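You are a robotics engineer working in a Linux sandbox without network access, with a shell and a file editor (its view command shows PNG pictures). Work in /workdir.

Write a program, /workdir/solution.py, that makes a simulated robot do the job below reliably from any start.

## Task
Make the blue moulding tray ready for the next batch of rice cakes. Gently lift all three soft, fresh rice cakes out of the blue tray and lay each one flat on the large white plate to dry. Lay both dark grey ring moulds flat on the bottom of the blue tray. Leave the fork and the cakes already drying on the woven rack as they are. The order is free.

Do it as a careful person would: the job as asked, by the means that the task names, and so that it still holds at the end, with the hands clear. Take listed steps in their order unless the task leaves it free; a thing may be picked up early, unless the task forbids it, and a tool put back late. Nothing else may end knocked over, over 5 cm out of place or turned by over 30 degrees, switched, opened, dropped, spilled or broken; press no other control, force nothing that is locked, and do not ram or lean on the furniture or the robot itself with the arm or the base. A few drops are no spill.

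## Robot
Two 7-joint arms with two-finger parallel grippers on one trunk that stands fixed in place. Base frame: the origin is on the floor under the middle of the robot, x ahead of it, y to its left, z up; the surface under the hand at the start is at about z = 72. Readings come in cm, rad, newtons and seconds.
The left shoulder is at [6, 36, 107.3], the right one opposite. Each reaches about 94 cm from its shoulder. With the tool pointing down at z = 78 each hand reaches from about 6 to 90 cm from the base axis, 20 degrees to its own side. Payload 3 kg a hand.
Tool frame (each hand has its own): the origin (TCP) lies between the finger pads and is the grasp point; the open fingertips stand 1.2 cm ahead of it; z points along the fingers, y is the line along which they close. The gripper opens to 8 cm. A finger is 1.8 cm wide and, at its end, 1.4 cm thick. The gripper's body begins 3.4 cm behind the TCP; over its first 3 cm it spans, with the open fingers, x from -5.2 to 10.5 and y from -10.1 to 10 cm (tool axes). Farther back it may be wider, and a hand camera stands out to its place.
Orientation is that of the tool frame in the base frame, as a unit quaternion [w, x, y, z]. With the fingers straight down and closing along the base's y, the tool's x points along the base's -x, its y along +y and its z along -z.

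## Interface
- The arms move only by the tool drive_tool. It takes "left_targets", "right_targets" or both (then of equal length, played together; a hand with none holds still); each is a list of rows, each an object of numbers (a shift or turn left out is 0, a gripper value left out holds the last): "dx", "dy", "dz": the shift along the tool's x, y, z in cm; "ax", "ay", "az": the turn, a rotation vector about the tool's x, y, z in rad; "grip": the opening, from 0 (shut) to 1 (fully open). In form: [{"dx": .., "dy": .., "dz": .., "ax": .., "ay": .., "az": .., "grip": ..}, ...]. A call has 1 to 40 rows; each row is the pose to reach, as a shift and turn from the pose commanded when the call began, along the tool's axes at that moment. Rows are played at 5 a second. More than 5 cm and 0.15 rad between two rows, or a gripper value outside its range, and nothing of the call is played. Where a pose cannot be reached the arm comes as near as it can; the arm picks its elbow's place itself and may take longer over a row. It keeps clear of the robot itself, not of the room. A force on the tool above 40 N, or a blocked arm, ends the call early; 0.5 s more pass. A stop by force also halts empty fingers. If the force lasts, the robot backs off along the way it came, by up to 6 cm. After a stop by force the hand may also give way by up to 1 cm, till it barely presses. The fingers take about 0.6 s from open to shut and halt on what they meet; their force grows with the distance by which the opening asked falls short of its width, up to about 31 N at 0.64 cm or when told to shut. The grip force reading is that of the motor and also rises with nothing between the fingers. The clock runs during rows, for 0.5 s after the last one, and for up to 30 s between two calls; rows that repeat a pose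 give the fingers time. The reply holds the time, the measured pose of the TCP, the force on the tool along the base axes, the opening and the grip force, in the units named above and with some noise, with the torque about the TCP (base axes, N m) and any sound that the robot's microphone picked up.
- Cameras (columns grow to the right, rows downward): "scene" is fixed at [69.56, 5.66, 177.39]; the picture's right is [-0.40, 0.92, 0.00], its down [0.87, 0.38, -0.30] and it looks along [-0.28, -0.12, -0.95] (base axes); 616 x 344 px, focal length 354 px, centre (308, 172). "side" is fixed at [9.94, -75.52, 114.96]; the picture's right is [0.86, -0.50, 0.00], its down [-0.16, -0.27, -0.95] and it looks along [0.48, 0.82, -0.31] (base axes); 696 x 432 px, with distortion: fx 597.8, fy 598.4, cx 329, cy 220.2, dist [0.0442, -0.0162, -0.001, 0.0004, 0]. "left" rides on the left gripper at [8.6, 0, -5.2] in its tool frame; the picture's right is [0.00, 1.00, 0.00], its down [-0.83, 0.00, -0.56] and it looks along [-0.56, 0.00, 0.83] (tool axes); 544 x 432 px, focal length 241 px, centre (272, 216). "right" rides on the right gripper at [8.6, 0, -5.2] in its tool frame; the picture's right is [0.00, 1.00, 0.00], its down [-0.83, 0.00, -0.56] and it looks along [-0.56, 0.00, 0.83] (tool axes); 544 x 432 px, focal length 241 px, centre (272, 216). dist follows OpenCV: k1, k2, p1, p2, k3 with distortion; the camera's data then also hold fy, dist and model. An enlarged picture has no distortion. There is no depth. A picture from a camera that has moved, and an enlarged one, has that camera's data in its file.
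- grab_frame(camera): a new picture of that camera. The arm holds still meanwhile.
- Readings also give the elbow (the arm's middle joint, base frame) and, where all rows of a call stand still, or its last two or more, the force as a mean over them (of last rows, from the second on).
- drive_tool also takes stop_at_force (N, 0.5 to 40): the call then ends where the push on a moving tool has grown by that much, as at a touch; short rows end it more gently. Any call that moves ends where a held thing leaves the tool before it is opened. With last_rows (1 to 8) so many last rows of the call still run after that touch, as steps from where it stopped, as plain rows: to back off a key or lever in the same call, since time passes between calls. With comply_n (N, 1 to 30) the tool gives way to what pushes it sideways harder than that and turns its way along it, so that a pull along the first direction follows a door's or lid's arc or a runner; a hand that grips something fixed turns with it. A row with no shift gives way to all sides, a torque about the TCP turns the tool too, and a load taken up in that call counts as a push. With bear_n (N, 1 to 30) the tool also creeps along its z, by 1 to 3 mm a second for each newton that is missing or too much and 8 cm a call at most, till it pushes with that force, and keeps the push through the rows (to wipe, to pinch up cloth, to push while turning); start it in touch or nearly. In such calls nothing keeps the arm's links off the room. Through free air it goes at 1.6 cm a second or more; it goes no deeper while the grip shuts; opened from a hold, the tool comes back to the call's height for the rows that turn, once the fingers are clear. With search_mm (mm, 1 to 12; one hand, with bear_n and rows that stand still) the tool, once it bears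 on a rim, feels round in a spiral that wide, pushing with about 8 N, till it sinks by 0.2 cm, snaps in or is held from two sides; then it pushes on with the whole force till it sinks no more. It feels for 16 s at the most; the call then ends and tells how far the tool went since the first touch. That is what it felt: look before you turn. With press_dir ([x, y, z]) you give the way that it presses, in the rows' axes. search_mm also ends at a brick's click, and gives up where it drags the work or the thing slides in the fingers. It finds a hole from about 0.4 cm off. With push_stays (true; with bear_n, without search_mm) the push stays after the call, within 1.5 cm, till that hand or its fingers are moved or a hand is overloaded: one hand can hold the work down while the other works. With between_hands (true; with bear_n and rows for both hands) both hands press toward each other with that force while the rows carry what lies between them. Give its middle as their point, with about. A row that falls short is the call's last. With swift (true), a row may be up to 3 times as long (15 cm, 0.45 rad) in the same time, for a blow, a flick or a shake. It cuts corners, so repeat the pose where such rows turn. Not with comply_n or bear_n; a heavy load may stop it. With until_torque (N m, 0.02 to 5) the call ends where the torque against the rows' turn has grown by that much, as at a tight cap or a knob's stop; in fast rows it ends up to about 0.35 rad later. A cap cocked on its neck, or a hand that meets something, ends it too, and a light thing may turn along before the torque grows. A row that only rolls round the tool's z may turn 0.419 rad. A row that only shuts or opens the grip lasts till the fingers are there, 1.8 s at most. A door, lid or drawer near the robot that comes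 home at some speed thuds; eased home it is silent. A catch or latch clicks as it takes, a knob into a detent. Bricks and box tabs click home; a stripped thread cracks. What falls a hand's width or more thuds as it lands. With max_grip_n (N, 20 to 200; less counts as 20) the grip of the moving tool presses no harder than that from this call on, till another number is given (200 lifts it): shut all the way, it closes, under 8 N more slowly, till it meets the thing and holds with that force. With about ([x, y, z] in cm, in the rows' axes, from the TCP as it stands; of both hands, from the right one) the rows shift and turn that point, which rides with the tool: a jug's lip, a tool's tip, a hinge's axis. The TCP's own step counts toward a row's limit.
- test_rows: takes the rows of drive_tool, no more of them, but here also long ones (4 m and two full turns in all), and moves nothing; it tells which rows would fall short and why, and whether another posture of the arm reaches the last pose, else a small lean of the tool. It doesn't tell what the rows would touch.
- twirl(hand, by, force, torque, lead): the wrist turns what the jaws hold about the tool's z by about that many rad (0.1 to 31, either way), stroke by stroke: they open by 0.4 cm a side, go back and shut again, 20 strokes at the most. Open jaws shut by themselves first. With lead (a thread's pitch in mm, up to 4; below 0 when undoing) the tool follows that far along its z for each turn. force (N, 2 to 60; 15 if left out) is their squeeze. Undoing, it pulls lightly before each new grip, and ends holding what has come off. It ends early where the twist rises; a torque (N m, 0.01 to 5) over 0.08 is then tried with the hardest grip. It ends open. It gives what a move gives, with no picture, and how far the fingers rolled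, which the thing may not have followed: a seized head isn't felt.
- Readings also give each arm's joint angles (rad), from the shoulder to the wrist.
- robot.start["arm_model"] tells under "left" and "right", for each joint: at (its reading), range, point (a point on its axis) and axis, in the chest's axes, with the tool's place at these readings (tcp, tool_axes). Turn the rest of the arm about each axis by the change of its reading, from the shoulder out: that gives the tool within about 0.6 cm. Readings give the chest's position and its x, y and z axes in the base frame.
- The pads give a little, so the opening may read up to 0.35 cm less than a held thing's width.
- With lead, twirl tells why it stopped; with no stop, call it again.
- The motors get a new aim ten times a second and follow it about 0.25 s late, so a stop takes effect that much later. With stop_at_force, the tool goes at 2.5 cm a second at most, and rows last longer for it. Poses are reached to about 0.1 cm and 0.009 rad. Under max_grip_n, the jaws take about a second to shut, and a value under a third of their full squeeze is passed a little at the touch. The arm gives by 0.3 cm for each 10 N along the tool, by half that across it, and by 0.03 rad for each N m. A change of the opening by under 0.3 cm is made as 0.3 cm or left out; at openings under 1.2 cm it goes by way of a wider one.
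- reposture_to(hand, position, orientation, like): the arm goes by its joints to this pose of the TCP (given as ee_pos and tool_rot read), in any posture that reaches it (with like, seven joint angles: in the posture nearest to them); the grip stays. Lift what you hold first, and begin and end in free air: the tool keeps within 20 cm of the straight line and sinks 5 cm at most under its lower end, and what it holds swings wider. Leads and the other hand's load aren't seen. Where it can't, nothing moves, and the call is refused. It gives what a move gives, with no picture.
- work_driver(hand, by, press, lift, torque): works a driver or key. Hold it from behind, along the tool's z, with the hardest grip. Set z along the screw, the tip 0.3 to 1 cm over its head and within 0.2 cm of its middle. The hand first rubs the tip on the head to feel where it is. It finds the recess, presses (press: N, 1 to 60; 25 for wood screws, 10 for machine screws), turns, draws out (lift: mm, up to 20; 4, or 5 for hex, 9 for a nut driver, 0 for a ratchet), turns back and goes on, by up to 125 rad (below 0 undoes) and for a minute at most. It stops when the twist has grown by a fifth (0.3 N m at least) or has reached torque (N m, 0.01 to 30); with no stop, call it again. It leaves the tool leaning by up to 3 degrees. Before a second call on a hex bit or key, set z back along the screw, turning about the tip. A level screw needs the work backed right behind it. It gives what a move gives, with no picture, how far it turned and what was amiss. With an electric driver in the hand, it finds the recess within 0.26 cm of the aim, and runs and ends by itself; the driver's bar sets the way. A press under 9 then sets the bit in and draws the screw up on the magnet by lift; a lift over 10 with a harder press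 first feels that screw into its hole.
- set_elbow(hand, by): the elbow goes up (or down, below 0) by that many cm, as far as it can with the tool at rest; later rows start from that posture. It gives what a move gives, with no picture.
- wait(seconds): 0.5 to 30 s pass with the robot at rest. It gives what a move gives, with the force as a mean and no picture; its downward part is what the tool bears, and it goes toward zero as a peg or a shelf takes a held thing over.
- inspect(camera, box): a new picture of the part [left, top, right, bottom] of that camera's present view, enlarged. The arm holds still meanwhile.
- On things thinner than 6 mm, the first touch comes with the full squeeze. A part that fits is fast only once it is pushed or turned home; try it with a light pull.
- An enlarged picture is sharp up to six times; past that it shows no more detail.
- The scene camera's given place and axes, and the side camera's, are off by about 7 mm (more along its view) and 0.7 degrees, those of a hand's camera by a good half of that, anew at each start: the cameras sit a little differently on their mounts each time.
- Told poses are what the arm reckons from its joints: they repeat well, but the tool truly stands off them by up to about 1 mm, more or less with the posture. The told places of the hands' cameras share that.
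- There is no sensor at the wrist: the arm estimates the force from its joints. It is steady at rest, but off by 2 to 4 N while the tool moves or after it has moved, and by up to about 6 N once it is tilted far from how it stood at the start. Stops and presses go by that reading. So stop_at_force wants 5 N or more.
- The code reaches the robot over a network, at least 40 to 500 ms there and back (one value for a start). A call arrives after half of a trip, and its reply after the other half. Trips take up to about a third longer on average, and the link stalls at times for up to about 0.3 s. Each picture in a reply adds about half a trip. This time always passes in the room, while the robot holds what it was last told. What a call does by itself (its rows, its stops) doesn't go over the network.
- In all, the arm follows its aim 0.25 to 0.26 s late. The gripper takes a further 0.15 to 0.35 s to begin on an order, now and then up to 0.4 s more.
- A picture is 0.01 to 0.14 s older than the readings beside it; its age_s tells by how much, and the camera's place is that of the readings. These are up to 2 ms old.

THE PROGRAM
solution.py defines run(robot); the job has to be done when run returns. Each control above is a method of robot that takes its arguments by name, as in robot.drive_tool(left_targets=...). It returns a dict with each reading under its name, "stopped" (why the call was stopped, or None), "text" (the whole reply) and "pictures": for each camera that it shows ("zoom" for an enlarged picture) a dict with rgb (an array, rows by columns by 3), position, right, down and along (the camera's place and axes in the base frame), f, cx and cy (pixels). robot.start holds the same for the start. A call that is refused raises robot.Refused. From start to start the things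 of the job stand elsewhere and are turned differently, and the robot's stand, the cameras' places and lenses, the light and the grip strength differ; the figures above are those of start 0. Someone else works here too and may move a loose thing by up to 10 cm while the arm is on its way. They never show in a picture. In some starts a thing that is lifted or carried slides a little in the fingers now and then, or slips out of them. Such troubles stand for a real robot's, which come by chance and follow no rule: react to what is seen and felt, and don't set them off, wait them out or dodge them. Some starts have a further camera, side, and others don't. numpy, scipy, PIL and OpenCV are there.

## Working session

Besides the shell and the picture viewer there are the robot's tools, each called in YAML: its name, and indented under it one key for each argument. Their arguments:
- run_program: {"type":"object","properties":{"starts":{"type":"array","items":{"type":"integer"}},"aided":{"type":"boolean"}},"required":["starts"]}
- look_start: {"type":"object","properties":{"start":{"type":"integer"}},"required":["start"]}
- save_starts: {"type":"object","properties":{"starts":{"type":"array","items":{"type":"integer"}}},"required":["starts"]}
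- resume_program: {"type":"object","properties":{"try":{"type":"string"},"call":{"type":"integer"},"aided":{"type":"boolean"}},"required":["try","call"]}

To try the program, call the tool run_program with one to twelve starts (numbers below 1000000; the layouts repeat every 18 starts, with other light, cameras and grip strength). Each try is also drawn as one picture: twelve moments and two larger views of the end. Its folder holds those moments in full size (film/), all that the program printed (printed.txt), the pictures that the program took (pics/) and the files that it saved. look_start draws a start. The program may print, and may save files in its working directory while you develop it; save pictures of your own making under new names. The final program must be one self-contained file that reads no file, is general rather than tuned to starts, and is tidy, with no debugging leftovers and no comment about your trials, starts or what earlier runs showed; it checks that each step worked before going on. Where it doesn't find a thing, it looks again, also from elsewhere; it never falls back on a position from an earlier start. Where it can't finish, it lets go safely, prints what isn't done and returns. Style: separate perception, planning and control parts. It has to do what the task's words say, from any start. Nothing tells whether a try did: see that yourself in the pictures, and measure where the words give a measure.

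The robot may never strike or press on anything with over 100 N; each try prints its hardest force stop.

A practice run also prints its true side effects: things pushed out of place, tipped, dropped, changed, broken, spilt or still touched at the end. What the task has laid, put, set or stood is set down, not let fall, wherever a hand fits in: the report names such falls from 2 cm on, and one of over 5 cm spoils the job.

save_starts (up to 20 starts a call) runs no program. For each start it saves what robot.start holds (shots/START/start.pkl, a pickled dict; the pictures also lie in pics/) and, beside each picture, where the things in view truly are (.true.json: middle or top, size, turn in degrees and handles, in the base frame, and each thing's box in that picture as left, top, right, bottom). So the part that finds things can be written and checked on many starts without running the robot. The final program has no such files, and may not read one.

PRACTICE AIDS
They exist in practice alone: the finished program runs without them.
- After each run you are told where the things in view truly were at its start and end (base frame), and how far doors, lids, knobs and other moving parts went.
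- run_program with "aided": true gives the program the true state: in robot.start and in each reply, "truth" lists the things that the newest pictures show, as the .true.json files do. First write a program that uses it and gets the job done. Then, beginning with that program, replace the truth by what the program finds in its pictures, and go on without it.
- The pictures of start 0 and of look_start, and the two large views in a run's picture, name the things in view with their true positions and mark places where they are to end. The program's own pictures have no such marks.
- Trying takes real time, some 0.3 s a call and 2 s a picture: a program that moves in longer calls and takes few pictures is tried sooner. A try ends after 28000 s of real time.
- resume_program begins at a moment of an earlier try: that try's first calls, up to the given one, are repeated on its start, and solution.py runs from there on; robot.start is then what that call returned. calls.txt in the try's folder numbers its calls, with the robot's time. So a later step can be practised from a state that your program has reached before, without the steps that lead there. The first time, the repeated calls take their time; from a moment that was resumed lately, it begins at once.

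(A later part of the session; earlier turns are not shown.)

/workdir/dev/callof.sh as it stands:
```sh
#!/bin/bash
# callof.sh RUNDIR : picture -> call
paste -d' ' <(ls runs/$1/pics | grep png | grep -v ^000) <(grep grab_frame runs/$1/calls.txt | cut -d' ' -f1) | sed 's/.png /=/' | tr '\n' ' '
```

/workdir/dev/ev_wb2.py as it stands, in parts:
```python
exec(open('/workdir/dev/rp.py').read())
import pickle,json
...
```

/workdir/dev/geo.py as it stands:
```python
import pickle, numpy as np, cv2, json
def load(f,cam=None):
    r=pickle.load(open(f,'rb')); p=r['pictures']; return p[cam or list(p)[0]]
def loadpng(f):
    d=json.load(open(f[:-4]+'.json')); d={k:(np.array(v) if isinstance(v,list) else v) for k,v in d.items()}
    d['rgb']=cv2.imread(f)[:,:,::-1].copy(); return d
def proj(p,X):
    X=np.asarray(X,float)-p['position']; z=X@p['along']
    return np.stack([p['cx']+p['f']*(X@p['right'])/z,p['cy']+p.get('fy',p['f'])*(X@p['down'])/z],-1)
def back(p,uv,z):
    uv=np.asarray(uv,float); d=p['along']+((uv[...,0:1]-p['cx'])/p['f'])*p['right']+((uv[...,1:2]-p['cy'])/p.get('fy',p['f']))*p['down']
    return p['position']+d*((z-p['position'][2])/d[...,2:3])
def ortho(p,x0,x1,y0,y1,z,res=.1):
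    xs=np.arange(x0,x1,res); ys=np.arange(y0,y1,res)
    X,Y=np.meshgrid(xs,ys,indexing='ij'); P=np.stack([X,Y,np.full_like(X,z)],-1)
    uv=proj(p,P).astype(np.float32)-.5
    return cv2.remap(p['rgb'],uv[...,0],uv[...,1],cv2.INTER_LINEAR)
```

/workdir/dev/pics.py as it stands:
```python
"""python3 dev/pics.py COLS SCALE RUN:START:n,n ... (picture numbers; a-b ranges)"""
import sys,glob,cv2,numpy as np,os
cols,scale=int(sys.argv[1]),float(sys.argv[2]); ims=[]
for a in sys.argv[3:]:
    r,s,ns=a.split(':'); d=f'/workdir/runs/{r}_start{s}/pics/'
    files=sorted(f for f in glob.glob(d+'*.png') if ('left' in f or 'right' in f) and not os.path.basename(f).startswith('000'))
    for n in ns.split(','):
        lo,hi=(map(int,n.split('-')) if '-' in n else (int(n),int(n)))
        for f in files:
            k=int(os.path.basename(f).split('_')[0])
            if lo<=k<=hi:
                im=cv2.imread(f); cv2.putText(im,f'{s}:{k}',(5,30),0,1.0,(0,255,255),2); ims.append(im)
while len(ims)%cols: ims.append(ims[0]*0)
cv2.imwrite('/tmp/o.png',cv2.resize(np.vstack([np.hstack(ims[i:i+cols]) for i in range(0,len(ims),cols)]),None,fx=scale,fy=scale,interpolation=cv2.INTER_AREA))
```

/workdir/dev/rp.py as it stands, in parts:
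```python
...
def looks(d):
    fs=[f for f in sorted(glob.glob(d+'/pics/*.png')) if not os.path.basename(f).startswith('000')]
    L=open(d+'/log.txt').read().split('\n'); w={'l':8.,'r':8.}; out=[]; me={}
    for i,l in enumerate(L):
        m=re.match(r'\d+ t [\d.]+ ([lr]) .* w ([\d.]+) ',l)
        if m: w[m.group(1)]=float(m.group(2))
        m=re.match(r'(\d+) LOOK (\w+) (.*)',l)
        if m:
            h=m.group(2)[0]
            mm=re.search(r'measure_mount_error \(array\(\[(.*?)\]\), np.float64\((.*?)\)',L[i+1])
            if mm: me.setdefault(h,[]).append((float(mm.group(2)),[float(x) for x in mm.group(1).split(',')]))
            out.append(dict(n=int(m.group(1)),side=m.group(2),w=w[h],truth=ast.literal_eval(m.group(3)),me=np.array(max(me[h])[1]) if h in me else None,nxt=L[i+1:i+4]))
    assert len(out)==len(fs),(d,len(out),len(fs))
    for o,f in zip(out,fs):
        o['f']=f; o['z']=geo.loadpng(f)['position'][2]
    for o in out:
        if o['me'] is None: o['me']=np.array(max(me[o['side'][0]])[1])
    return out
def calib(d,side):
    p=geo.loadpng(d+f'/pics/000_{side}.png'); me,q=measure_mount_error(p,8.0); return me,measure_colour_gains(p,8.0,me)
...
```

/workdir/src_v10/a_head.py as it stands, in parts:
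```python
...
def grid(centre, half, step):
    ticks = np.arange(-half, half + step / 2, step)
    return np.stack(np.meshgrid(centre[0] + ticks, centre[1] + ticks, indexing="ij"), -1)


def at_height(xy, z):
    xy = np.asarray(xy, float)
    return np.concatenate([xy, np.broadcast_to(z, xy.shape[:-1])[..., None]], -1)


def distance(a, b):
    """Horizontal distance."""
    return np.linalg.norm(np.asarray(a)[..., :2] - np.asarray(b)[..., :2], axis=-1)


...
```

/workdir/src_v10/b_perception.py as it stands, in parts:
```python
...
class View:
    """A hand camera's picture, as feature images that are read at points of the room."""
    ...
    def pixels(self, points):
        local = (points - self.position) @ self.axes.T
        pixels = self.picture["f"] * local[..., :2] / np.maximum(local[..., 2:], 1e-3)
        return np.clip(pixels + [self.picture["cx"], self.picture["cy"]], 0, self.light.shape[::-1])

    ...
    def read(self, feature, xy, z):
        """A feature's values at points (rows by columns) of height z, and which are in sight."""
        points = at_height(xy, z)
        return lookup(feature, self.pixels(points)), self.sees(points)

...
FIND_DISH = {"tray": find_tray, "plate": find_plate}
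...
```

run_program:
  starts: [196,197,198,199,200,201,202,203,204]
  aided: false

```text
start 196: the program ran to its end; ended at 266 s after 140 calls; force stops 0; side effects: none; picture: runs/081_start196/film.png
truly, at the start (base frame, cm): fresh rice cake middle [33.3, -13.2, 73.0]; dinner plate middle [72.9, -12.1, 73.4], turned 94.0 degrees; fresh rice cake middle [39.4, -15.2, 73.0]; fresh rice cake middle [38.7, -4.9, 73.0]; ring mould middle [53.4, -4.4, 72.6], turned 0.0 degrees; blue tray top [33.8, -8.0, 72.3], turned -89.0 degrees; ring mould middle [69.4, 9.8, 72.6], turned -97.0 degrees; drying rice cake middle [67.4, 18.7, 72.8], turned -113.0 degrees; drying rice cake middle [62.0, 18.6, 72.7], turned 154.0 degrees; drying rice cake middle [62.1, 24.2, 72.7], turned -110.0 degrees; drying rice cake middle [67.3, 23.9, 72.8], turned -97.0 degrees; drying rice cake middle [72.7, 18.7, 72.8], turned 64.0 degrees; drying rice cake middle [55.7, 18.1, 72.7], turned 67.0 degrees; drying rice cake middle [72.5, 24.1, 72.7], turned 10.0 degrees; drying rice cake middle [67.3, 29.2, 72.8], turned 6.0 degrees; drying rice cake middle [55.6, 24.0, 72.7], turned -154.0 degrees
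truly, at the end (base frame, cm): fresh rice cake middle [71.0, -8.9, 73.4]; dinner plate middle [72.9, -12.1, 73.4], turned 94.0 degrees; fresh rice cake middle [71.0, -15.4, 73.4]; fresh rice cake middle [76.8, -12.1, 73.6]; ring mould middle [38.7, -2.9, 72.9], turned 0.0 degrees; blue tray top [33.9, -7.9, 72.3], turned -89.0 degrees; ring mould middle [39.0, -13.0, 72.9], turned -132.0 degrees; drying rice cake middle [61.7, 48.3, 72.8], turned 67.0 degrees; drying rice cake middle [57.3, 42.5, 72.7], turned -69.0 degrees; drying rice cake middle [62.9, 42.7, 72.7], turned -148.0 degrees; drying rice cake middle [55.4, 48.3, 72.7], turned 142.0 degrees; drying rice cake middle [67.1, 48.1, 72.7], turned 179.0 degrees; drying rice cake middle [68.1, 42.0, 72.8], turned -69.0 degrees; drying rice cake middle [62.4, 36.7, 72.7], turned -29.0 degrees; drying rice cake middle [50.9, 42.8, 72.7], turned -121.0 degrees; drying rice cake middle [56.4, 36.4, 72.7], turned 97.0 degrees
Done: the cakes lie on the plate and the rings in the tray.

start 197: the program ran to its end; ended at 286 s after 140 calls; force stops 0; side effects: none; picture: runs/081_start197/film.png
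truly, at the start (base frame, cm): fresh rice cake middle [33.3, -8.2, 73.0]; dinner plate middle [75.6, -10.2, 73.5], turned -128.0 degrees; fresh rice cake middle [39.4, -10.2, 73.0]; fresh rice cake middle [38.7, 0.1, 73.0]; ring mould middle [52.5, 12.9, 72.6], turned 179.0 degrees; blue tray top [33.8, -3.0, 72.3], turned -89.0 degrees; ring mould middle [68.1, 15.5, 72.6], turned -8.0 degrees; drying rice cake middle [55.7, 23.1, 72.7], turned 67.0 degrees; drying rice cake middle [62.0, 23.6, 72.7], turned 154.0 degrees; drying rice cake middle [49.4, 24.3, 72.7], turned -82.0 degrees; drying rice cake middle [55.6, 29.0, 72.7], turned -154.0 degrees; drying rice cake middle [62.1, 29.2, 72.7], turned -110.0 degrees; drying rice cake middle [67.4, 23.7, 72.8], turned -113.0 degrees; drying rice cake middle [49.2, 30.1, 72.7], turned 144.0 degrees; drying rice cake middle [43.5, 25.5, 72.8], turned 43.0 degrees; drying rice cake middle [67.3, 28.9, 72.8], turned -97.0 degrees
truly, at the end (base frame, cm): fresh rice cake middle [73.7, -6.9, 73.5]; dinner plate middle [75.6, -10.2, 73.5], turned -128.0 degrees; fresh rice cake middle [73.5, -13.2, 73.5]; fresh rice cake middle [79.4, -9.9, 73.7]; ring mould middle [38.9, -7.7, 72.9], turned 180.0 degrees; blue tray top [33.9, -2.9, 72.3], turned -89.0 degrees; ring mould middle [38.4, 1.9, 72.9], turned -34.0 degrees; drying rice cake middle [57.3, 47.5, 72.7], turned -69.0 degrees; drying rice cake middle [62.4, 41.7, 72.7], turned -29.0 degrees; drying rice cake middle [62.9, 47.7, 72.7], turned -148.0 degrees; drying rice cake middle [56.4, 41.4, 72.7], turned 97.0 degrees; drying rice cake middle [68.1, 47.0, 72.8], turned -69.0 degrees; drying rice cake middle [61.7, 53.3, 72.8], turned 67.0 degrees; drying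 rice cake middle [67.8, 41.8, 72.7], turned -161.0 degrees; drying rice cake middle [50.9, 47.8, 72.7], turned -121.0 degrees; drying rice cake middle [55.4, 53.3, 72.7], turned 142.0 degrees
Done: the cakes lie on the plate and the rings in the tray.

start 198: the program ran to its end; ended at 274 s after 140 calls; force stops 0; side effects: none; picture: runs/081_start198/film.png
truly, at the start (base frame, cm): fresh rice cake middle [33.3, -3.2, 73.0]; dinner plate middle [65.2, -6.1, 73.2], turned -171.0 degrees; fresh rice cake middle [39.4, -5.2, 73.0]; fresh rice cake middle [38.7, 5.1, 73.0]; ring mould middle [57.8, 18.1, 72.6], turned 65.0 degrees; blue tray top [33.9, 2.0, 72.3], turned -89.0 degrees; ring mould middle [69.0, 18.6, 72.6], turned -34.0 degrees; drying rice cake middle [55.7, 28.1, 72.7], turned 67.0 degrees; drying rice cake middle [55.6, 34.0, 72.7], turned -154.0 degrees; drying rice cake middle [62.0, 28.6, 72.7], turned 154.0 degrees; drying rice cake middle [49.4, 29.3, 72.7], turned -82.0 degrees; drying rice cake middle [62.1, 34.2, 72.7], turned -110.0 degrees; drying rice cake middle [49.2, 35.1, 72.7], turned 144.0 degrees; drying rice cake middle [55.3, 40.2, 72.7], turned -164.0 degrees; drying rice cake middle [62.0, 39.6, 72.7], turned -11.0 degrees; drying rice cake middle [67.4, 28.7, 72.8], turned -113.0 degrees
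truly, at the end (base frame, cm): fresh rice cake middle [63.3, -2.8, 73.3]; dinner plate middle [65.2, -6.1, 73.2], turned -171.0 degrees; fresh rice cake middle [63.3, -9.0, 73.3]; fresh rice cake middle [69.0, -5.9, 73.3]; ring mould middle [33.8, -7.6, 72.9], turned -4.0 degrees; blue tray top [33.9, 2.1, 72.3], turned -89.0 degrees; ring mould middle [38.5, 7.1, 72.9], turned -34.0 degrees; drying rice cake middle [62.4, 46.7, 72.7], turned -29.0 degrees; drying rice cake middle [56.4, 46.4, 72.7], turned 97.0 degrees; drying rice cake middle [62.0, 39.6, 72.7], turned -11.0 degrees; drying rice cake middle [55.3, 40.2, 72.7], turned -164.0 degrees; drying rice cake middle [57.3, 52.5, 72.7], turned -69.0 degrees; drying rice cake middle [67.8, 46.8, 72.7], turned -161.0 degrees; drying rice cake middle [62.9, 52.7, 72.7], turned -148.0 degrees; drying rice cake middle [67.3, 39.2, 72.8], turned 6.0 degrees; drying rice cake middle [50.0, 46.6, 72.8], turned 173.0 degrees
Done: the cakes lie on the plate and the rings in the tray.

start 199: the program ran to its end; ended at 264 s after 140 calls; force stops 0; side effects: none; picture: runs/081_start199/film.png
truly, at the start (base frame, cm): fresh rice cake middle [33.3, -13.2, 73.0]; dinner plate middle [75.1, -11.8, 73.5], turned 4.0 degrees; fresh rice cake middle [39.4, -15.2, 73.0]; fresh rice cake middle [38.7, -4.9, 73.0]; ring mould middle [53.8, -2.3, 72.6], turned 61.0 degrees; blue tray top [33.8, -7.9, 72.3], turned -89.0 degrees; ring mould middle [74.9, 10.2, 72.8], turned -97.0 degrees; drying rice cake middle [67.4, 18.7, 72.8], turned -113.0 degrees; drying rice cake middle [62.0, 18.6, 72.7], turned 154.0 degrees; drying rice cake middle [72.7, 18.7, 72.8], turned 64.0 degrees; drying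 rice cake middle [55.7, 18.1, 72.7], turned 67.0 degrees; drying rice cake middle [67.3, 23.9, 72.8], turned -97.0 degrees; drying rice cake middle [62.1, 24.2, 72.7], turned -110.0 degrees; drying rice cake middle [72.5, 24.1, 72.7], turned 10.0 degrees; drying rice cake middle [55.6, 24.0, 72.7], turned -154.0 degrees; drying rice cake middle [67.3, 29.2, 72.8], turned 6.0 degrees
truly, at the end (base frame, cm): fresh rice cake middle [73.0, -8.4, 73.4]; dinner plate middle [75.1, -11.8, 73.5], turned 4.0 degrees; fresh rice cake middle [73.0, -14.7, 73.4]; fresh rice cake middle [78.9, -11.5, 73.6]; ring mould middle [38.3, -2.8, 72.9], turned 61.0 degrees; blue tray top [33.9, -7.9, 72.3], turned -89.0 degrees; ring mould middle [33.7, -17.5, 72.9], turned -141.0 degrees; drying rice cake middle [61.7, 48.3, 72.8], turned 67.0 degrees; drying rice cake middle [57.3, 42.5, 72.7], turned -69.0 degrees; drying rice cake middle [62.9, 42.7, 72.7], turned -148.0 degrees; drying rice cake middle [55.4, 48.3, 72.7], turned 142.0 degrees; drying rice cake middle [67.1, 48.1, 72.7], turned 179.0 degrees; drying rice cake middle [68.1, 42.0, 72.8], turned -69.0 degrees; drying rice cake middle [62.4, 36.8, 72.7], turned -29.0 degrees; drying rice cake middle [56.4, 36.4, 72.7], turned 97.0 degrees; drying rice cake middle [55.8, 53.7, 72.8], turned 58.0 degrees
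Done: the cakes lie on the plate and the rings in the tray.

start 200: the program ran to its end; ended at 318 s after 153 calls; force stops 0; side effects: none; picture: runs/081_start200/film.png
truly, at the start (base frame, cm): fresh rice cake middle [34.6, -6.7, 73.1]; dinner plate middle [77.3, -8.7, 73.5], turned 166.0 degrees; fresh rice cake middle [28.6, -4.7, 73.0]; fresh rice cake middle [29.4, -15.1, 73.2]; ring mould middle [59.0, 13.2, 72.6], turned 149.0 degrees; blue tray top [34.2, -11.9, 72.5], turned 92.0 degrees; ring mould middle [71.8, 13.5, 72.6], turned -8.0 degrees; drying rice cake middle [55.7, 23.1, 72.7], turned 67.0 degrees; drying rice cake middle [62.0, 23.6, 72.7], turned 154.0 degrees; drying rice cake middle [49.4, 24.3, 72.7], turned -82.0 degrees; drying rice cake middle [67.4, 23.7, 72.8], turned -113.0 degrees; drying rice cake middle [55.6, 29.0, 72.7], turned -154.0 degrees; fork middle [38.1, -17.8, 73.1], turned 117.0 degrees; drying rice cake middle [62.1, 29.2, 72.7], turned -110.0 degrees; drying rice cake middle [67.3, 28.9, 72.8], turned -97.0 degrees; drying rice cake middle [49.2, 30.1, 72.7], turned 144.0 degrees
truly, at the end (base frame, cm): fresh rice cake middle [79.8, -11.0, 73.5]; dinner plate middle [77.3, -8.7, 73.5], turned 166.0 degrees; fresh rice cake middle [74.0, -9.8, 73.5]; fresh rice cake middle [78.2, -5.3, 73.6]; ring mould middle [28.9, -6.8, 73.0], turned 153.0 degrees; blue tray top [34.2, -11.8, 72.5], turned 92.0 degrees; ring mould middle [29.3, -16.8, 73.1], turned -8.0 degrees; drying rice cake middle [57.3, 47.5, 72.7], turned -69.0 degrees; drying rice cake middle [62.9, 47.7, 72.7], turned -148.0 degrees; drying rice cake middle [62.4, 41.7, 72.7], turned -29.0 degrees; drying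 rice cake middle [56.4, 41.4, 72.7], turned 97.0 degrees; drying rice cake middle [68.1, 47.0, 72.8], turned -69.0 degrees; drying rice cake middle [67.8, 41.8, 72.7], turned -161.0 degrees; drying rice cake middle [61.7, 53.3, 72.8], turned 67.0 degrees; drying rice cake middle [55.4, 53.3, 72.7], turned 142.0 degrees; drying rice cake middle [50.9, 47.8, 72.7], turned -121.0 degrees
Done: the cakes lie on the plate and the rings in the tray.

start 201: the program ran to its end; ended at 324 s after 140 calls; force stops 0; side effects: none; picture: runs/081_start201/film.png
truly, at the start (base frame, cm): fresh rice cake middle [38.3, -8.2, 73.0]; dinner plate middle [74.3, -12.0, 73.4], turned 34.0 degrees; fresh rice cake middle [44.4, -10.2, 73.0]; fresh rice cake middle [43.7, 0.1, 73.0]; ring mould middle [66.1, 12.5, 72.6], turned 147.0 degrees; blue tray top [38.8, -3.0, 72.3], turned -89.0 degrees; ring mould middle [79.6, 13.2, 72.8], turned -127.0 degrees; drying rice cake middle [60.7, 23.1, 72.7], turned 67.0 degrees; drying rice cake middle [54.4, 24.3, 72.7], turned -82.0 degrees; drying rice cake middle [60.6, 29.0, 72.7], turned -154.0 degrees; drying rice cake middle [48.5, 25.5, 72.8], turned 43.0 degrees; drying rice cake middle [54.2, 30.0, 72.7], turned 144.0 degrees; drying rice cake middle [67.0, 23.6, 72.7], turned 154.0 degrees; steel bowl middle [43.3, -38.1, 66.6], turned -90.0 degrees; drying rice cake middle [49.0, 31.1, 72.7], turned -156.0 degrees; drying rice cake middle [67.1, 29.2, 72.7], turned -110.0 degrees
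truly, at the end (base frame, cm): fresh rice cake middle [72.4, -8.5, 73.4]; dinner plate middle [74.3, -12.0, 73.4], turned 34.0 degrees; fresh rice cake middle [72.4, -14.8, 73.4]; fresh rice cake middle [78.1, -11.5, 73.5]; ring mould middle [43.5, 2.0, 72.9], turned 148.0 degrees; blue tray top [38.8, -2.9, 72.3], turned -89.0 degrees; ring mould middle [39.0, -12.3, 72.9], turned 156.0 degrees; drying rice cake middle [62.3, 47.5, 72.7], turned -69.0 degrees; drying rice cake middle [61.4, 41.4, 72.7], turned 97.0 degrees; drying rice cake middle [55.9, 47.8, 72.7], turned -121.0 degrees; drying rice cake middle [55.0, 41.6, 72.8], turned 173.0 degrees; drying rice cake middle [67.4, 41.7, 72.7], turned -29.0 degrees; drying rice cake middle [60.4, 53.3, 72.7], turned 142.0 degrees; drying rice cake middle [67.9, 47.7, 72.7], turned -148.0 degrees; drying rice cake middle [60.3, 35.2, 72.7], turned -164.0 degrees; drying rice cake middle [54.1, 53.5, 72.8], turned -76.0 degrees
Done: the cakes lie on the plate and the rings in the tray.

start 202: the program ran to its end; ended at 286 s after 148 calls; force stops 0; side effects: none; picture: runs/081_start202/film.png
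truly, at the start (base frame, cm): fresh rice cake middle [38.3, -3.2, 73.0]; dinner plate middle [76.9, -5.1, 73.4], turned -105.0 degrees; fresh rice cake middle [44.4, -5.2, 73.0]; fresh rice cake middle [43.7, 5.1, 73.0]; ring mould middle [59.6, 18.1, 72.6], turned -129.0 degrees; blue tray top [38.9, 2.0, 72.3], turned -89.0 degrees; ring mould middle [77.4, 18.0, 72.6], turned -71.0 degrees; drying rice cake middle [48.5, 30.5, 72.8], turned 43.0 degrees; drying rice cake middle [42.6, 29.7, 72.7], turned 112.0 degrees; drying rice cake middle [54.4, 29.3, 72.7], turned -82.0 degrees; drying rice cake middle [36.9, 28.7, 72.7], turned 157.0 degrees; drying rice cake middle [49.0, 36.1, 72.7], turned -156.0 degrees; drying rice cake middle [43.6, 35.9, 72.7], turned -108.0 degrees; drying rice cake middle [60.7, 28.1, 72.7], turned 67.0 degrees; drying rice cake middle [54.2, 35.0, 72.7], turned 144.0 degrees; drying rice cake middle [38.2, 34.4, 72.7], turned -80.0 degrees
truly, at the end (base frame, cm): fresh rice cake middle [79.4, -7.5, 73.5]; dinner plate middle [76.9, -5.1, 73.4], turned -105.0 degrees; fresh rice cake middle [71.9, -4.9, 73.3]; fresh rice cake middle [76.8, -1.0, 73.5]; ring mould middle [43.5, 7.6, 72.9], turned -129.0 degrees; blue tray top [38.9, 2.2, 72.3], turned -89.0 degrees; ring mould middle [44.0, -2.6, 72.9], turned -71.0 degrees; drying rice cake middle [61.4, 46.4, 72.7], turned 97.0 degrees; drying rice cake middle [55.0, 46.6, 72.8], turned 173.0 degrees; drying rice cake middle [60.3, 40.2, 72.7], turned -164.0 degrees; drying rice cake middle [54.1, 40.9, 72.7], turned -48.0 degrees; drying rice cake middle [67.4, 46.7, 72.7], turned -29.0 degrees; drying rice cake middle [62.3, 52.5, 72.7], turned -69.0 degrees; drying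 rice cake middle [67.0, 39.6, 72.7], turned -11.0 degrees; drying rice cake middle [55.9, 52.8, 72.7], turned -121.0 degrees; drying rice cake middle [60.6, 34.0, 72.7], turned -154.0 degrees
Done: the cakes lie on the plate and the rings in the tray.

start 203: the program ran to its end; ended at 301 s after 147 calls; force stops 0; side effects: fresh rice cake was let fall 2 cm into its place; picture: runs/081_start203/film.png
truly, at the start (base frame, cm): fresh rice cake middle [40.1, -3.6, 73.1]; dinner plate middle [90.6, -12.2, 73.4], turned 121.0 degrees; fresh rice cake middle [33.9, -1.6, 73.0]; fresh rice cake middle [34.9, -12.1, 73.1]; ring mould middle [57.9, 12.0, 72.6], turned 75.0 degrees; blue tray top [39.7, -9.0, 72.4], turned 91.0 degrees; ring mould middle [75.4, 13.9, 72.6], turned -58.0 degrees; drying rice cake middle [60.7, 23.1, 72.7], turned 67.0 degrees; drying rice cake middle [67.0, 23.6, 72.7], turned 154.0 degrees; drying rice cake middle [54.4, 24.3, 72.7], turned -82.0 degrees; drying rice cake middle [60.6, 29.0, 72.7], turned -154.0 degrees; drying rice cake middle [67.1, 29.2, 72.7], turned -110.0 degrees; drying rice cake middle [54.2, 30.0, 72.7], turned 144.0 degrees; drying rice cake middle [72.4, 23.7, 72.8], turned -113.0 degrees; drying rice cake middle [48.5, 25.5, 72.8], turned 43.0 degrees; drying rice cake middle [72.3, 28.9, 72.8], turned -97.0 degrees
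truly, at the end (base frame, cm): fresh rice cake middle [91.8, -15.9, 73.4]; dinner plate middle [90.6, -12.2, 73.4], turned 121.0 degrees; fresh rice cake middle [86.3, -12.1, 73.5]; fresh rice cake middle [90.7, -8.5, 73.4]; ring mould middle [34.6, -14.1, 73.1], turned 76.0 degrees; blue tray top [39.7, -9.0, 72.4], turned 91.0 degrees; ring mould middle [34.5, -4.5, 73.0], turned -84.0 degrees; drying rice cake middle [62.3, 47.5, 72.7], turned -69.0 degrees; drying rice cake middle [61.4, 41.4, 72.7], turned 97.0 degrees; drying rice cake middle [55.9, 47.8, 72.7], turned -121.0 degrees; drying rice cake middle [55.0, 41.6, 72.8], turned 173.0 degrees; drying rice cake middle [67.4, 41.7, 72.7], turned -29.0 degrees; drying rice cake middle [60.4, 53.3, 72.7], turned 142.0 degrees; drying rice cake middle [67.9, 47.7, 72.7], turned -148.0 degrees; drying rice cake middle [60.3, 35.2, 72.7], turned -164.0 degrees; drying rice cake middle [54.1, 53.5, 72.8], turned -76.0 degrees
Done: the cakes lie on the plate and the rings in the tray.

start 204: the program ran to its end; ended at 293 s after 140 calls; force stops 0; side effects: none; picture: runs/081_start204/film.png
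truly, at the start (base frame, cm): fresh rice cake middle [33.3, -13.2, 73.0]; dinner plate middle [69.9, -15.5, 73.4], turned 49.0 degrees; fresh rice cake middle [39.4, -15.2, 73.0]; fresh rice cake middle [38.7, -4.9, 73.0]; ring mould middle [60.5, 9.3, 72.6], turned -169.0 degrees; blue tray top [33.8, -8.0, 72.3], turned -89.0 degrees; ring mould middle [69.6, 9.1, 72.6], turned 162.0 degrees; drying rice cake middle [55.6, 24.0, 72.7], turned -154.0 degrees; drying rice cake middle [55.7, 18.1, 72.7], turned 67.0 degrees; drying rice cake middle [62.1, 24.2, 72.7], turned -110.0 degrees; drying rice cake middle [62.0, 18.6, 72.7], turned 154.0 degrees; drying rice cake middle [55.3, 30.2, 72.7], turned -164.0 degrees; drying rice cake middle [49.2, 25.1, 72.7], turned 144.0 degrees; drying rice cake middle [49.4, 19.3, 72.7], turned -82.0 degrees; drying rice cake middle [62.0, 29.6, 72.7], turned -11.0 degrees; drying rice cake middle [67.3, 23.9, 72.8], turned -97.0 degrees
truly, at the end (base frame, cm): fresh rice cake middle [68.1, -12.2, 73.4]; dinner plate middle [69.9, -15.5, 73.4], turned 49.0 degrees; fresh rice cake middle [68.0, -18.5, 73.4]; fresh rice cake middle [73.8, -15.3, 73.5]; ring mould middle [38.5, -2.9, 72.9], turned -144.0 degrees; blue tray top [33.8, -7.9, 72.3], turned -89.0 degrees; ring mould middle [33.9, -17.6, 72.9], turned 110.0 degrees; drying rice cake middle [62.9, 42.7, 72.7], turned -148.0 degrees; drying rice cake middle [68.1, 42.0, 72.8], turned -69.0 degrees; drying rice cake middle [62.4, 36.7, 72.7], turned -29.0 degrees; drying rice cake middle [56.4, 36.4, 72.7], turned 97.0 degrees; drying rice cake middle [67.8, 36.8, 72.7], turned -161.0 degrees; drying rice cake middle [72.6, 48.3, 72.8], turned 175.0 degrees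; drying rice cake middle [50.0, 36.6, 72.8], turned 173.0 degrees; drying rice cake middle [73.2, 42.9, 72.7], turned -30.0 degrees; drying rice cake middle [62.0, 29.6, 72.7], turned -11.0 degrees
Done: the cakes lie on the plate and the rings in the tray.
```

run_program:
  starts: [205,206,207,208,209,210,211,212,213]
  aided: false

```text
start 205: the program ran to its end; ended at 308 s after 140 calls; force stops 0; side effects: none; picture: runs/082_start205/film.png
truly, at the start (base frame, cm): fresh rice cake middle [34.8, -12.5, 73.0]; dinner plate middle [74.4, -12.3, 73.5], turned 7.0 degrees; fresh rice cake middle [40.9, -14.5, 73.0]; fresh rice cake middle [40.0, -4.1, 73.0]; ring mould middle [54.3, -1.3, 72.6], turned -174.0 degrees; blue tray top [35.2, -7.3, 72.3], turned -88.0 degrees; ring mould middle [71.8, 10.6, 72.6], turned -89.0 degrees; drying rice cake middle [55.7, 18.1, 72.7], turned 67.0 degrees; drying rice cake middle [49.4, 19.3, 72.7], turned -82.0 degrees; drying rice cake middle [55.6, 24.0, 72.7], turned -154.0 degrees; drying rice cake middle [49.2, 25.1, 72.7], turned 144.0 degrees; drying rice cake middle [62.0, 18.6, 72.7], turned 154.0 degrees; drying rice cake middle [43.5, 20.5, 72.8], turned 43.0 degrees; drying rice cake middle [62.1, 24.2, 72.7], turned -110.0 degrees; drying rice cake middle [44.0, 26.1, 72.7], turned -156.0 degrees; drying rice cake middle [55.3, 30.2, 72.7], turned -164.0 degrees
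truly, at the end (base frame, cm): fresh rice cake middle [72.5, -8.9, 73.4]; dinner plate middle [74.4, -12.3, 73.5], turned 7.0 degrees; fresh rice cake middle [72.7, -15.3, 73.4]; fresh rice cake middle [78.2, -12.1, 73.6]; ring mould middle [39.9, -1.9, 72.9], turned -175.0 degrees; blue tray top [35.2, -7.2, 72.3], turned -88.0 degrees; ring mould middle [35.7, -17.0, 72.9], turned -106.0 degrees; drying rice cake middle [61.7, 48.3, 72.8], turned 67.0 degrees; drying rice cake middle [57.3, 42.5, 72.7], turned -69.0 degrees; drying rice cake middle [62.9, 42.7, 72.7], turned -148.0 degrees; drying rice cake middle [55.4, 48.3, 72.7], turned 142.0 degrees; drying rice cake middle [67.1, 48.1, 72.7], turned 179.0 degrees; drying rice cake middle [62.4, 36.8, 72.7], turned -29.0 degrees; drying rice cake middle [68.1, 42.0, 72.8], turned -69.0 degrees; drying rice cake middle [50.8, 42.8, 72.7], turned -121.0 degrees; drying rice cake middle [56.4, 36.4, 72.7], turned 97.0 degrees
Done: the cakes lie on the plate and the rings in the tray.

start 206: the program ran to its end; ended at 302 s after 148 calls; force stops 0; side effects: none; picture: runs/082_start206/film.png
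truly, at the start (base frame, cm): fresh rice cake middle [34.1, -11.3, 73.1]; dinner plate middle [77.5, -8.2, 73.5], turned -16.0 degrees; fresh rice cake middle [33.4, -18.3, 73.2]; fresh rice cake middle [42.6, -15.6, 73.2]; ring mould middle [74.9, 15.2, 72.8], turned -102.0 degrees; blue tray top [39.2, -11.2, 72.4], turned -175.0 degrees; ring mould middle [64.8, 14.4, 72.6], turned 118.0 degrees; drying rice cake middle [62.0, 23.6, 72.7], turned 154.0 degrees; drying rice cake middle [67.4, 23.7, 72.8], turned -113.0 degrees; drying rice cake middle [62.1, 29.2, 72.7], turned -110.0 degrees; drying rice cake middle [67.3, 28.9, 72.8], turned -97.0 degrees; drying rice cake middle [55.7, 23.1, 72.7], turned 67.0 degrees; drying rice cake middle [72.7, 23.7, 72.8], turned 64.0 degrees; drying rice cake middle [55.6, 29.0, 72.7], turned -154.0 degrees; stained tin lid middle [64.8, -34.8, 65.7], turned -88.0 degrees; drying rice cake middle [72.5, 29.1, 72.7], turned 10.0 degrees
truly, at the end (base frame, cm): fresh rice cake middle [77.7, -4.9, 73.5]; dinner plate middle [77.5, -8.2, 73.5], turned -16.0 degrees; fresh rice cake middle [73.8, -9.4, 73.5]; fresh rice cake middle [80.3, -11.0, 73.6]; ring mould middle [44.6, -15.5, 73.1], turned -102.0 degrees; blue tray top [39.1, -11.0, 72.4], turned -174.0 degrees; ring mould middle [28.9, -12.1, 73.0], turned 102.0 degrees; drying rice cake middle [57.3, 47.5, 72.7], turned -69.0 degrees; drying rice cake middle [62.4, 41.7, 72.7], turned -29.0 degrees; drying rice cake middle [62.9, 47.7, 72.7], turned -148.0 degrees; drying rice cake middle [56.4, 41.4, 72.7], turned 97.0 degrees; drying rice cake middle [68.1, 47.0, 72.8], turned -69.0 degrees; drying rice cake middle [61.7, 53.3, 72.8], turned 67.0 degrees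; drying rice cake middle [67.8, 41.8, 72.7], turned -161.0 degrees; drying rice cake middle [55.4, 53.3, 72.7], turned 142.0 degrees; drying rice cake middle [50.9, 47.8, 72.7], turned -121.0 degrees
Done: the cakes lie on the plate and the rings in the tray.

start 207: the program ran to its end; ended at 260 s after 140 calls; force stops 0; side effects: none; picture: runs/082_start207/film.png
truly, at the start (base frame, cm): fresh rice cake middle [33.3, -3.2, 73.0]; dinner plate middle [69.7, -4.9, 73.4], turned -76.0 degrees; fresh rice cake middle [39.4, -5.2, 73.0]; fresh rice cake middle [38.7, 5.1, 73.0]; ring mould middle [58.4, 19.2, 72.6], turned -161.0 degrees; blue tray top [33.9, 2.0, 72.3], turned -89.0 degrees; ring mould middle [75.0, 19.3, 72.8], turned -147.0 degrees; drying rice cake middle [55.7, 28.1, 72.7], turned 67.0 degrees; drying rice cake middle [55.6, 34.0, 72.7], turned -154.0 degrees; drying rice cake middle [49.4, 29.3, 72.7], turned -82.0 degrees; drying rice cake middle [49.2, 35.1, 72.7], turned 144.0 degrees; drying rice cake middle [62.0, 28.6, 72.7], turned 154.0 degrees; drying rice cake middle [62.1, 34.2, 72.7], turned -110.0 degrees; drying rice cake middle [55.3, 40.2, 72.7], turned -164.0 degrees; drying rice cake middle [43.5, 30.5, 72.8], turned 43.0 degrees; drying rice cake middle [44.0, 36.1, 72.7], turned -156.0 degrees
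truly, at the end (base frame, cm): fresh rice cake middle [67.7, -1.9, 73.4]; dinner plate middle [69.7, -4.9, 73.4], turned -76.0 degrees; fresh rice cake middle [67.8, -8.2, 73.4]; fresh rice cake middle [73.5, -5.0, 73.5]; ring mould middle [38.5, 7.1, 72.9], turned -127.0 degrees; blue tray top [33.9, 2.0, 72.3], turned -89.0 degrees; ring mould middle [38.4, -2.9, 72.9], turned -146.0 degrees; drying rice cake middle [62.4, 46.7, 72.7], turned -29.0 degrees; drying rice cake middle [56.4, 46.4, 72.7], turned 97.0 degrees; drying rice cake middle [62.0, 39.6, 72.7], turned -11.0 degrees; drying rice cake middle [55.3, 40.2, 72.7], turned -164.0 degrees; drying rice cake middle [67.8, 46.8, 72.7], turned -161.0 degrees; drying rice cake middle [57.3, 52.5, 72.7], turned -69.0 degrees; drying rice cake middle [62.9, 52.7, 72.7], turned -148.0 degrees; drying rice cake middle [67.3, 39.2, 72.8], turned 6.0 degrees; drying rice cake middle [50.0, 46.6, 72.8], turned 173.0 degrees
Done: the cakes lie on the plate and the rings in the tray.

start 208: the program ran to its end; ended at 312 s after 147 calls; force stops 0; side effects: none; picture: runs/082_start208/film.png
truly, at the start (base frame, cm): fresh rice cake middle [38.3, -8.2, 73.0]; dinner plate middle [76.3, -10.2, 73.4], turned -98.0 degrees; fresh rice cake middle [44.4, -10.2, 73.0]; fresh rice cake middle [43.7, 0.1, 73.0]; ring mould middle [61.2, 11.0, 72.6], turned 44.0 degrees; blue tray top [38.8, -3.0, 72.3], turned -89.0 degrees; ring mould middle [76.8, 13.3, 72.6], turned 20.0 degrees; drying rice cake middle [48.5, 25.5, 72.8], turned 43.0 degrees; drying rice cake middle [54.4, 24.3, 72.7], turned -82.0 degrees; drying rice cake middle [42.6, 24.7, 72.7], turned 112.0 degrees; drying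 rice cake middle [60.7, 23.1, 72.7], turned 67.0 degrees; drying rice cake middle [36.9, 23.7, 72.7], turned 157.0 degrees; drying rice cake middle [54.2, 30.0, 72.7], turned 144.0 degrees; drying rice cake middle [49.0, 31.1, 72.7], turned -156.0 degrees; drying rice cake middle [43.6, 30.9, 72.7], turned -108.0 degrees; drying rice cake middle [38.2, 29.4, 72.7], turned -80.0 degrees
truly, at the end (base frame, cm): fresh rice cake middle [74.4, -6.7, 73.4]; dinner plate middle [76.3, -10.2, 73.4], turned -98.0 degrees; fresh rice cake middle [74.4, -13.0, 73.4]; fresh rice cake middle [80.1, -9.8, 73.5]; ring mould middle [43.6, 2.0, 72.9], turned 44.0 degrees; blue tray top [38.9, -2.9, 72.3], turned -89.0 degrees; ring mould middle [39.1, -12.6, 72.9], turned -54.0 degrees; drying rice cake middle [62.3, 47.5, 72.7], turned -69.0 degrees; drying rice cake middle [61.4, 41.4, 72.7], turned 97.0 degrees; drying rice cake middle [55.9, 47.8, 72.7], turned -121.0 degrees; drying rice cake middle [55.0, 41.6, 72.8], turned 173.0 degrees; drying rice cake middle [67.4, 41.7, 72.7], turned -29.0 degrees; drying rice cake middle [60.4, 53.3, 72.7], turned 142.0 degrees; drying rice cake middle [67.9, 47.7, 72.7], turned -148.0 degrees; drying rice cake middle [60.3, 35.2, 72.7], turned -164.0 degrees; drying rice cake middle [54.1, 53.5, 72.8], turned -76.0 degrees
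Done: the cakes lie on the plate and the rings in the tray.

start 209: the program ran to its end; ended at 267 s after 140 calls; force stops 0; side effects: none; picture: runs/082_start209/film.png
truly, at the start (base frame, cm): fresh rice cake middle [34.8, -2.6, 73.0]; dinner plate middle [74.2, -3.0, 73.5], turned -80.0 degrees; fresh rice cake middle [40.4, -5.6, 73.0]; fresh rice cake middle [41.5, 4.7, 73.0]; ring mould middle [63.8, 18.2, 72.6], turned -50.0 degrees; blue tray top [36.2, 2.5, 72.3], turned -99.0 degrees; ring mould middle [74.5, 19.6, 72.8], turned 39.0 degrees; drying rice cake middle [55.7, 28.1, 72.7], turned 67.0 degrees; drying rice cake middle [49.4, 29.3, 72.7], turned -82.0 degrees; drying rice cake middle [55.6, 34.0, 72.7], turned -154.0 degrees; drying rice cake middle [49.2, 35.1, 72.7], turned 144.0 degrees; drying rice cake middle [62.0, 28.6, 72.7], turned 154.0 degrees; drying rice cake middle [43.5, 30.5, 72.8], turned 43.0 degrees; drying rice cake middle [62.1, 34.2, 72.7], turned -110.0 degrees; drying rice cake middle [55.3, 40.2, 72.7], turned -164.0 degrees; drying rice cake middle [44.0, 36.1, 72.7], turned -156.0 degrees
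truly, at the end (base frame, cm): fresh rice cake middle [72.3, 0.2, 73.4]; dinner plate middle [74.2, -3.0, 73.5], turned -80.0 degrees; fresh rice cake middle [72.3, -6.1, 73.4]; fresh rice cake middle [78.1, -3.0, 73.6]; ring mould middle [40.1, -3.2, 72.9], turned -50.0 degrees; blue tray top [36.2, 2.5, 72.3], turned -99.0 degrees; ring mould middle [41.6, 6.9, 72.9], turned 39.0 degrees; drying rice cake middle [62.4, 46.7, 72.7], turned -29.0 degrees; drying rice cake middle [56.4, 46.4, 72.7], turned 97.0 degrees; drying rice cake middle [62.0, 39.6, 72.7], turned -11.0 degrees; drying rice cake middle [55.3, 40.2, 72.7], turned -164.0 degrees; drying rice cake middle [67.8, 46.8, 72.7], turned -161.0 degrees; drying rice cake middle [57.3, 52.5, 72.7], turned -69.0 degrees; drying rice cake middle [62.9, 52.7, 72.7], turned -148.0 degrees; drying rice cake middle [67.3, 39.2, 72.8], turned 6.0 degrees; drying rice cake middle [50.0, 46.6, 72.8], turned 173.0 degrees
Done: the cakes lie on the plate and the rings in the tray.

start 210: the program ran to its end; ended at 328 s after 167 calls; force stops 0; side effects: none; picture: runs/082_start210/film.png
truly, at the start (base frame, cm): fresh rice cake middle [34.9, 2.8, 73.0]; dinner plate middle [79.0, -13.3, 73.5], turned 101.0 degrees; fresh rice cake middle [28.9, 4.9, 73.0]; fresh rice cake middle [29.4, -5.4, 73.0]; ring mould middle [55.6, 8.1, 72.6], turned 37.0 degrees; blue tray top [34.3, -2.4, 72.3], turned 90.0 degrees; ring mould middle [72.8, 13.0, 72.6], turned 165.0 degrees; drying rice cake middle [49.4, 24.3, 72.7], turned -82.0 degrees; drying rice cake middle [43.5, 25.5, 72.8], turned 43.0 degrees; drying rice cake middle [55.7, 23.1, 72.7], turned 67.0 degrees; drying rice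 cake middle [49.2, 30.1, 72.7], turned 144.0 degrees; drying rice cake middle [55.6, 29.0, 72.7], turned -154.0 degrees; drying rice cake middle [37.6, 24.7, 72.7], turned 112.0 degrees; drying rice cake middle [44.0, 31.1, 72.7], turned -156.0 degrees; drying rice cake middle [62.0, 23.6, 72.7], turned 154.0 degrees; drying rice cake middle [38.6, 30.9, 72.7], turned -108.0 degrees
truly, at the end (base frame, cm): fresh rice cake middle [81.7, -15.7, 73.4]; dinner plate middle [79.0, -13.3, 73.5], turned 101.0 degrees; fresh rice cake middle [75.5, -14.2, 73.6]; fresh rice cake middle [80.1, -9.7, 73.5]; ring mould middle [29.1, -7.1, 72.9], turned 37.0 degrees; blue tray top [34.2, -2.2, 72.3], turned 90.0 degrees; ring mould middle [29.2, 2.8, 72.9], turned 154.0 degrees; drying rice cake middle [57.3, 47.5, 72.7], turned -69.0 degrees; drying rice cake middle [62.4, 41.7, 72.7], turned -29.0 degrees; drying rice cake middle [62.9, 47.7, 72.7], turned -148.0 degrees; drying rice cake middle [56.4, 41.4, 72.7], turned 97.0 degrees; drying rice cake middle [68.1, 47.0, 72.8], turned -69.0 degrees; drying rice cake middle [61.7, 53.3, 72.8], turned 67.0 degrees; drying rice cake middle [67.8, 41.8, 72.7], turned -161.0 degrees; drying rice cake middle [55.4, 53.3, 72.7], turned 142.0 degrees; drying rice cake middle [50.9, 47.8, 72.7], turned -121.0 degrees
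Looking again: the rice cake is not held well enough to be carried.
Done: the cakes lie on the plate and the rings in the tray.

start 211: the program ran to its end; ended at 337 s after 139 calls; force stops 0; side effects: none; picture: runs/082_start211/film.png
truly, at the start (base frame, cm): fresh rice cake middle [32.1, -4.2, 73.3]; dinner plate middle [76.2, -8.3, 73.4], turned 105.0 degrees; fresh rice cake middle [30.1, -10.3, 73.3]; fresh rice cake middle [40.9, -9.2, 73.2]; ring mould middle [50.9, 16.9, 72.6], turned -179.0 degrees; blue tray top [37.7, -4.5, 72.5], turned -177.0 degrees; ring mould middle [67.2, 14.0, 72.6], turned 80.0 degrees; blue moulding tray middle [37.7, -4.5, 74.8], turned -177.0 degrees; fork middle [43.5, -0.6, 73.0], turned -152.0 degrees; drying rice cake middle [60.7, 23.1, 72.7], turned 67.0 degrees; drying rice cake middle [67.0, 23.6, 72.7], turned 154.0 degrees; drying rice cake middle [54.4, 24.3, 72.7], turned -82.0 degrees; drying rice cake middle [60.6, 29.0, 72.7], turned -154.0 degrees; drying rice cake middle [67.1, 29.2, 72.7], turned -110.0 degrees; drying rice cake middle [72.4, 23.7, 72.8], turned -113.0 degrees; drying rice cake middle [54.2, 30.0, 72.7], turned 144.0 degrees
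truly, at the end (base frame, cm): fresh rice cake middle [73.6, -5.8, 73.4]; dinner plate middle [76.2, -8.3, 73.4], turned 105.0 degrees; fresh rice cake middle [73.9, -11.9, 73.4]; fresh rice cake middle [79.6, -8.2, 73.5]; ring mould middle [27.5, -5.1, 73.3], turned 146.0 degrees; blue tray top [37.7, -4.6, 72.5], turned -177.0 degrees; ring mould middle [42.6, -9.0, 73.1], turned 80.0 degrees; drying rice cake middle [62.3, 47.5, 72.7], turned -69.0 degrees; drying rice cake middle [61.4, 41.4, 72.7], turned 97.0 degrees; drying rice cake middle [55.9, 47.8, 72.7], turned -121.0 degrees; drying rice cake middle [55.0, 41.6, 72.8], turned 173.0 degrees; drying rice cake middle [67.4, 41.7, 72.7], turned -29.0 degrees; drying rice cake middle [60.4, 53.3, 72.7], turned 142.0 degrees; drying rice cake middle [67.9, 47.7, 72.7], turned -148.0 degrees; drying rice cake middle [60.3, 35.2, 72.7], turned -164.0 degrees; drying rice cake middle [54.1, 53.5, 72.8], turned -76.0 degrees
Done: the cakes lie on the plate and the rings in the tray.

start 212: the program ran to its end; ended at 314 s after 139 calls; force stops 0; side effects: none; picture: runs/082_start212/film.png
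truly, at the start (base frame, cm): fresh rice cake middle [33.3, -8.2, 73.0]; dinner plate middle [71.9, -12.9, 73.4], turned 164.0 degrees; fresh rice cake middle [39.4, -10.2, 73.0]; fresh rice cake middle [38.7, 0.1, 73.0]; ring mould middle [57.9, 10.5, 72.6], turned -162.0 degrees; blue tray top [33.8, -3.0, 72.3], turned -89.0 degrees; ring mould middle [68.0, 13.0, 72.6], turned -90.0 degrees; drying rice cake middle [62.1, 29.2, 72.7], turned -110.0 degrees; drying rice cake middle [67.3, 28.9, 72.8], turned -97.0 degrees; drying rice cake middle [67.4, 23.7, 72.8], turned -113.0 degrees; drying rice cake middle [62.0, 23.6, 72.7], turned 154.0 degrees; drying rice cake middle [67.3, 34.2, 72.8], turned 6.0 degrees; drying rice cake middle [62.0, 34.6, 72.7], turned -11.0 degrees; drying rice cake middle [72.5, 29.1, 72.7], turned 10.0 degrees; drying rice cake middle [55.6, 29.0, 72.7], turned -154.0 degrees; drying rice cake middle [72.7, 23.7, 72.8], turned 64.0 degrees
truly, at the end (base frame, cm): fresh rice cake middle [70.7, -9.5, 73.4]; dinner plate middle [71.9, -12.9, 73.4], turned 164.0 degrees; fresh rice cake middle [68.9, -16.0, 73.4]; fresh rice cake middle [75.7, -13.1, 73.5]; ring mould middle [38.7, 1.9, 72.9], turned -162.0 degrees; blue tray top [33.9, -2.9, 72.3], turned -89.0 degrees; ring mould middle [38.8, -8.3, 72.9], turned -78.0 degrees; drying rice cake middle [57.3, 47.5, 72.7], turned -69.0 degrees; drying rice cake middle [62.4, 41.7, 72.7], turned -29.0 degrees; drying rice cake middle [62.9, 47.7, 72.7], turned -148.0 degrees; drying rice cake middle [56.4, 41.4, 72.7], turned 97.0 degrees; drying rice cake middle [68.1, 47.0, 72.8], turned -69.0 degrees; drying rice cake middle [61.7, 53.3, 72.8], turned 67.0 degrees; drying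 rice cake middle [67.8, 41.8, 72.7], turned -161.0 degrees; drying rice cake middle [55.4, 53.3, 72.7], turned 142.0 degrees; drying rice cake middle [50.9, 47.8, 72.7], turned -121.0 degrees
Done: the cakes lie on the plate and the rings in the tray.

start 213: the program ran to its end; ended at 266 s after 140 calls; force stops 0; side effects: none; picture: runs/082_start213/film.png
truly, at the start (base frame, cm): fresh rice cake middle [38.3, -3.2, 73.0]; dinner plate middle [70.4, -4.8, 73.2], turned 89.0 degrees; fresh rice cake middle [44.4, -5.2, 73.0]; fresh rice cake middle [43.7, 5.1, 73.0]; ring mould middle [64.2, 16.4, 72.6], turned 153.0 degrees; blue tray top [38.9, 2.0, 72.3], turned -89.0 degrees; ring mould middle [73.0, 18.0, 72.6], turned -90.0 degrees; drying rice cake middle [54.4, 29.3, 72.7], turned -82.0 degrees; drying rice cake middle [48.5, 30.5, 72.8], turned 43.0 degrees; drying rice cake middle [60.7, 28.1, 72.7], turned 67.0 degrees; drying rice cake middle [54.2, 35.0, 72.7], turned 144.0 degrees; drying rice cake middle [60.6, 34.0, 72.7], turned -154.0 degrees; drying rice cake middle [49.0, 36.1, 72.7], turned -156.0 degrees; drying rice cake middle [42.6, 29.7, 72.7], turned 112.0 degrees; drying rice cake middle [67.0, 28.6, 72.7], turned 154.0 degrees; drying rice cake middle [54.1, 40.9, 72.7], turned -48.0 degrees
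truly, at the end (base frame, cm): fresh rice cake middle [68.3, -1.5, 73.3]; dinner plate middle [70.4, -4.8, 73.2], turned 89.0 degrees; fresh rice cake middle [68.6, -7.8, 73.3]; fresh rice cake middle [74.2, -4.7, 73.3]; ring mould middle [43.8, -2.8, 72.9], turned 153.0 degrees; blue tray top [38.9, 2.1, 72.3], turned -89.0 degrees; ring mould middle [43.7, 7.2, 72.9], turned -91.0 degrees; drying rice cake middle [61.4, 46.4, 72.7], turned 97.0 degrees; drying rice cake middle [55.0, 46.6, 72.8], turned 173.0 degrees; drying rice cake middle [60.3, 40.2, 72.7], turned -164.0 degrees; drying rice cake middle [54.1, 40.9, 72.7], turned -48.0 degrees; drying rice cake middle [67.4, 46.7, 72.7], turned -29.0 degrees; drying rice cake middle [62.3, 52.5, 72.7], turned -69.0 degrees; drying rice cake middle [67.0, 39.6, 72.7], turned -11.0 degrees; drying rice cake middle [55.9, 52.8, 72.7], turned -121.0 degrees; drying rice cake middle [60.6, 34.0, 72.7], turned -154.0 degrees
Done: the cakes lie on the plate and the rings in the tray.
```

```bash
cd /workdir; cat > /tmp/t6.py <<'E'
exec(open('/workdir/dev/rp.py').read())
tiles=[]
for d in sorted(glob.glob('/workdir/runs/08[12]_start*')):
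    fs=[f for f in sorted(glob.glob(d+'/pics/*.png')) if not os.path.basename(f).startswith('000')][-2:]
    crops={}
    for f in fs:
        s=os.path.basename(f)[4:-4]; p=geo.loadpng(f); v=View(p,*calib(d,s),8.0)
        for name,find in FIND_DISH.items():
            dish=find(v)
            if dish:
                dist=distance(v.position,dish.xy)
                if name not in crops or dist<crops[name][0]:
                    xy=grid(dish.xy,19 if name=='tray' else 14,(19 if name=='tray' else 14)/110)[:220,:220]
                    im=cv2.remap(p['rgb'],(v.pixels(at_height(xy,73.5))-0.5).astype(np.float32),None,cv2.INTER_CUBIC)
                    crops[name]=(dist,im)
    t=np.ascontiguousarray(np.hstack([crops[n][1] for n in ('tray','plate')])[:,:,::-1])
    cv2.putText(t,d[-3:],(4,20),0,0.7,(0,255,255),2); tiles.append(t)
cv2.imwrite('/tmp/ends.png',np.vstack([np.hstack(tiles[i:i+3]) for i in range(0,18,3)]))
E
python3 /tmp/t6.py; dev/callof.sh 081_start203; python3 dev/pics.py 5 0.6 081:203:15-125
```

```text
004_right=3 006_right=5 010_right=8 019_right=15 021_right=17 024_right=19 027_right=21 030_right=24 042_right=33 045_right=35 049_right=38 058_right=45 060_right=47 062_right=49 065_right=51 068_right=54 080_right=63 082_right=65 085_right=67 093_right=74 095_right=76 097_right=78 101_right=81 105_right=84 115_right=93 118_right=95 121_left=98 132_left=107 136_left=110 145_left=118 147_left=120 149_left=122 152_left=124 162_left=133 166_left=136 175_left=144 177_left=146 
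```

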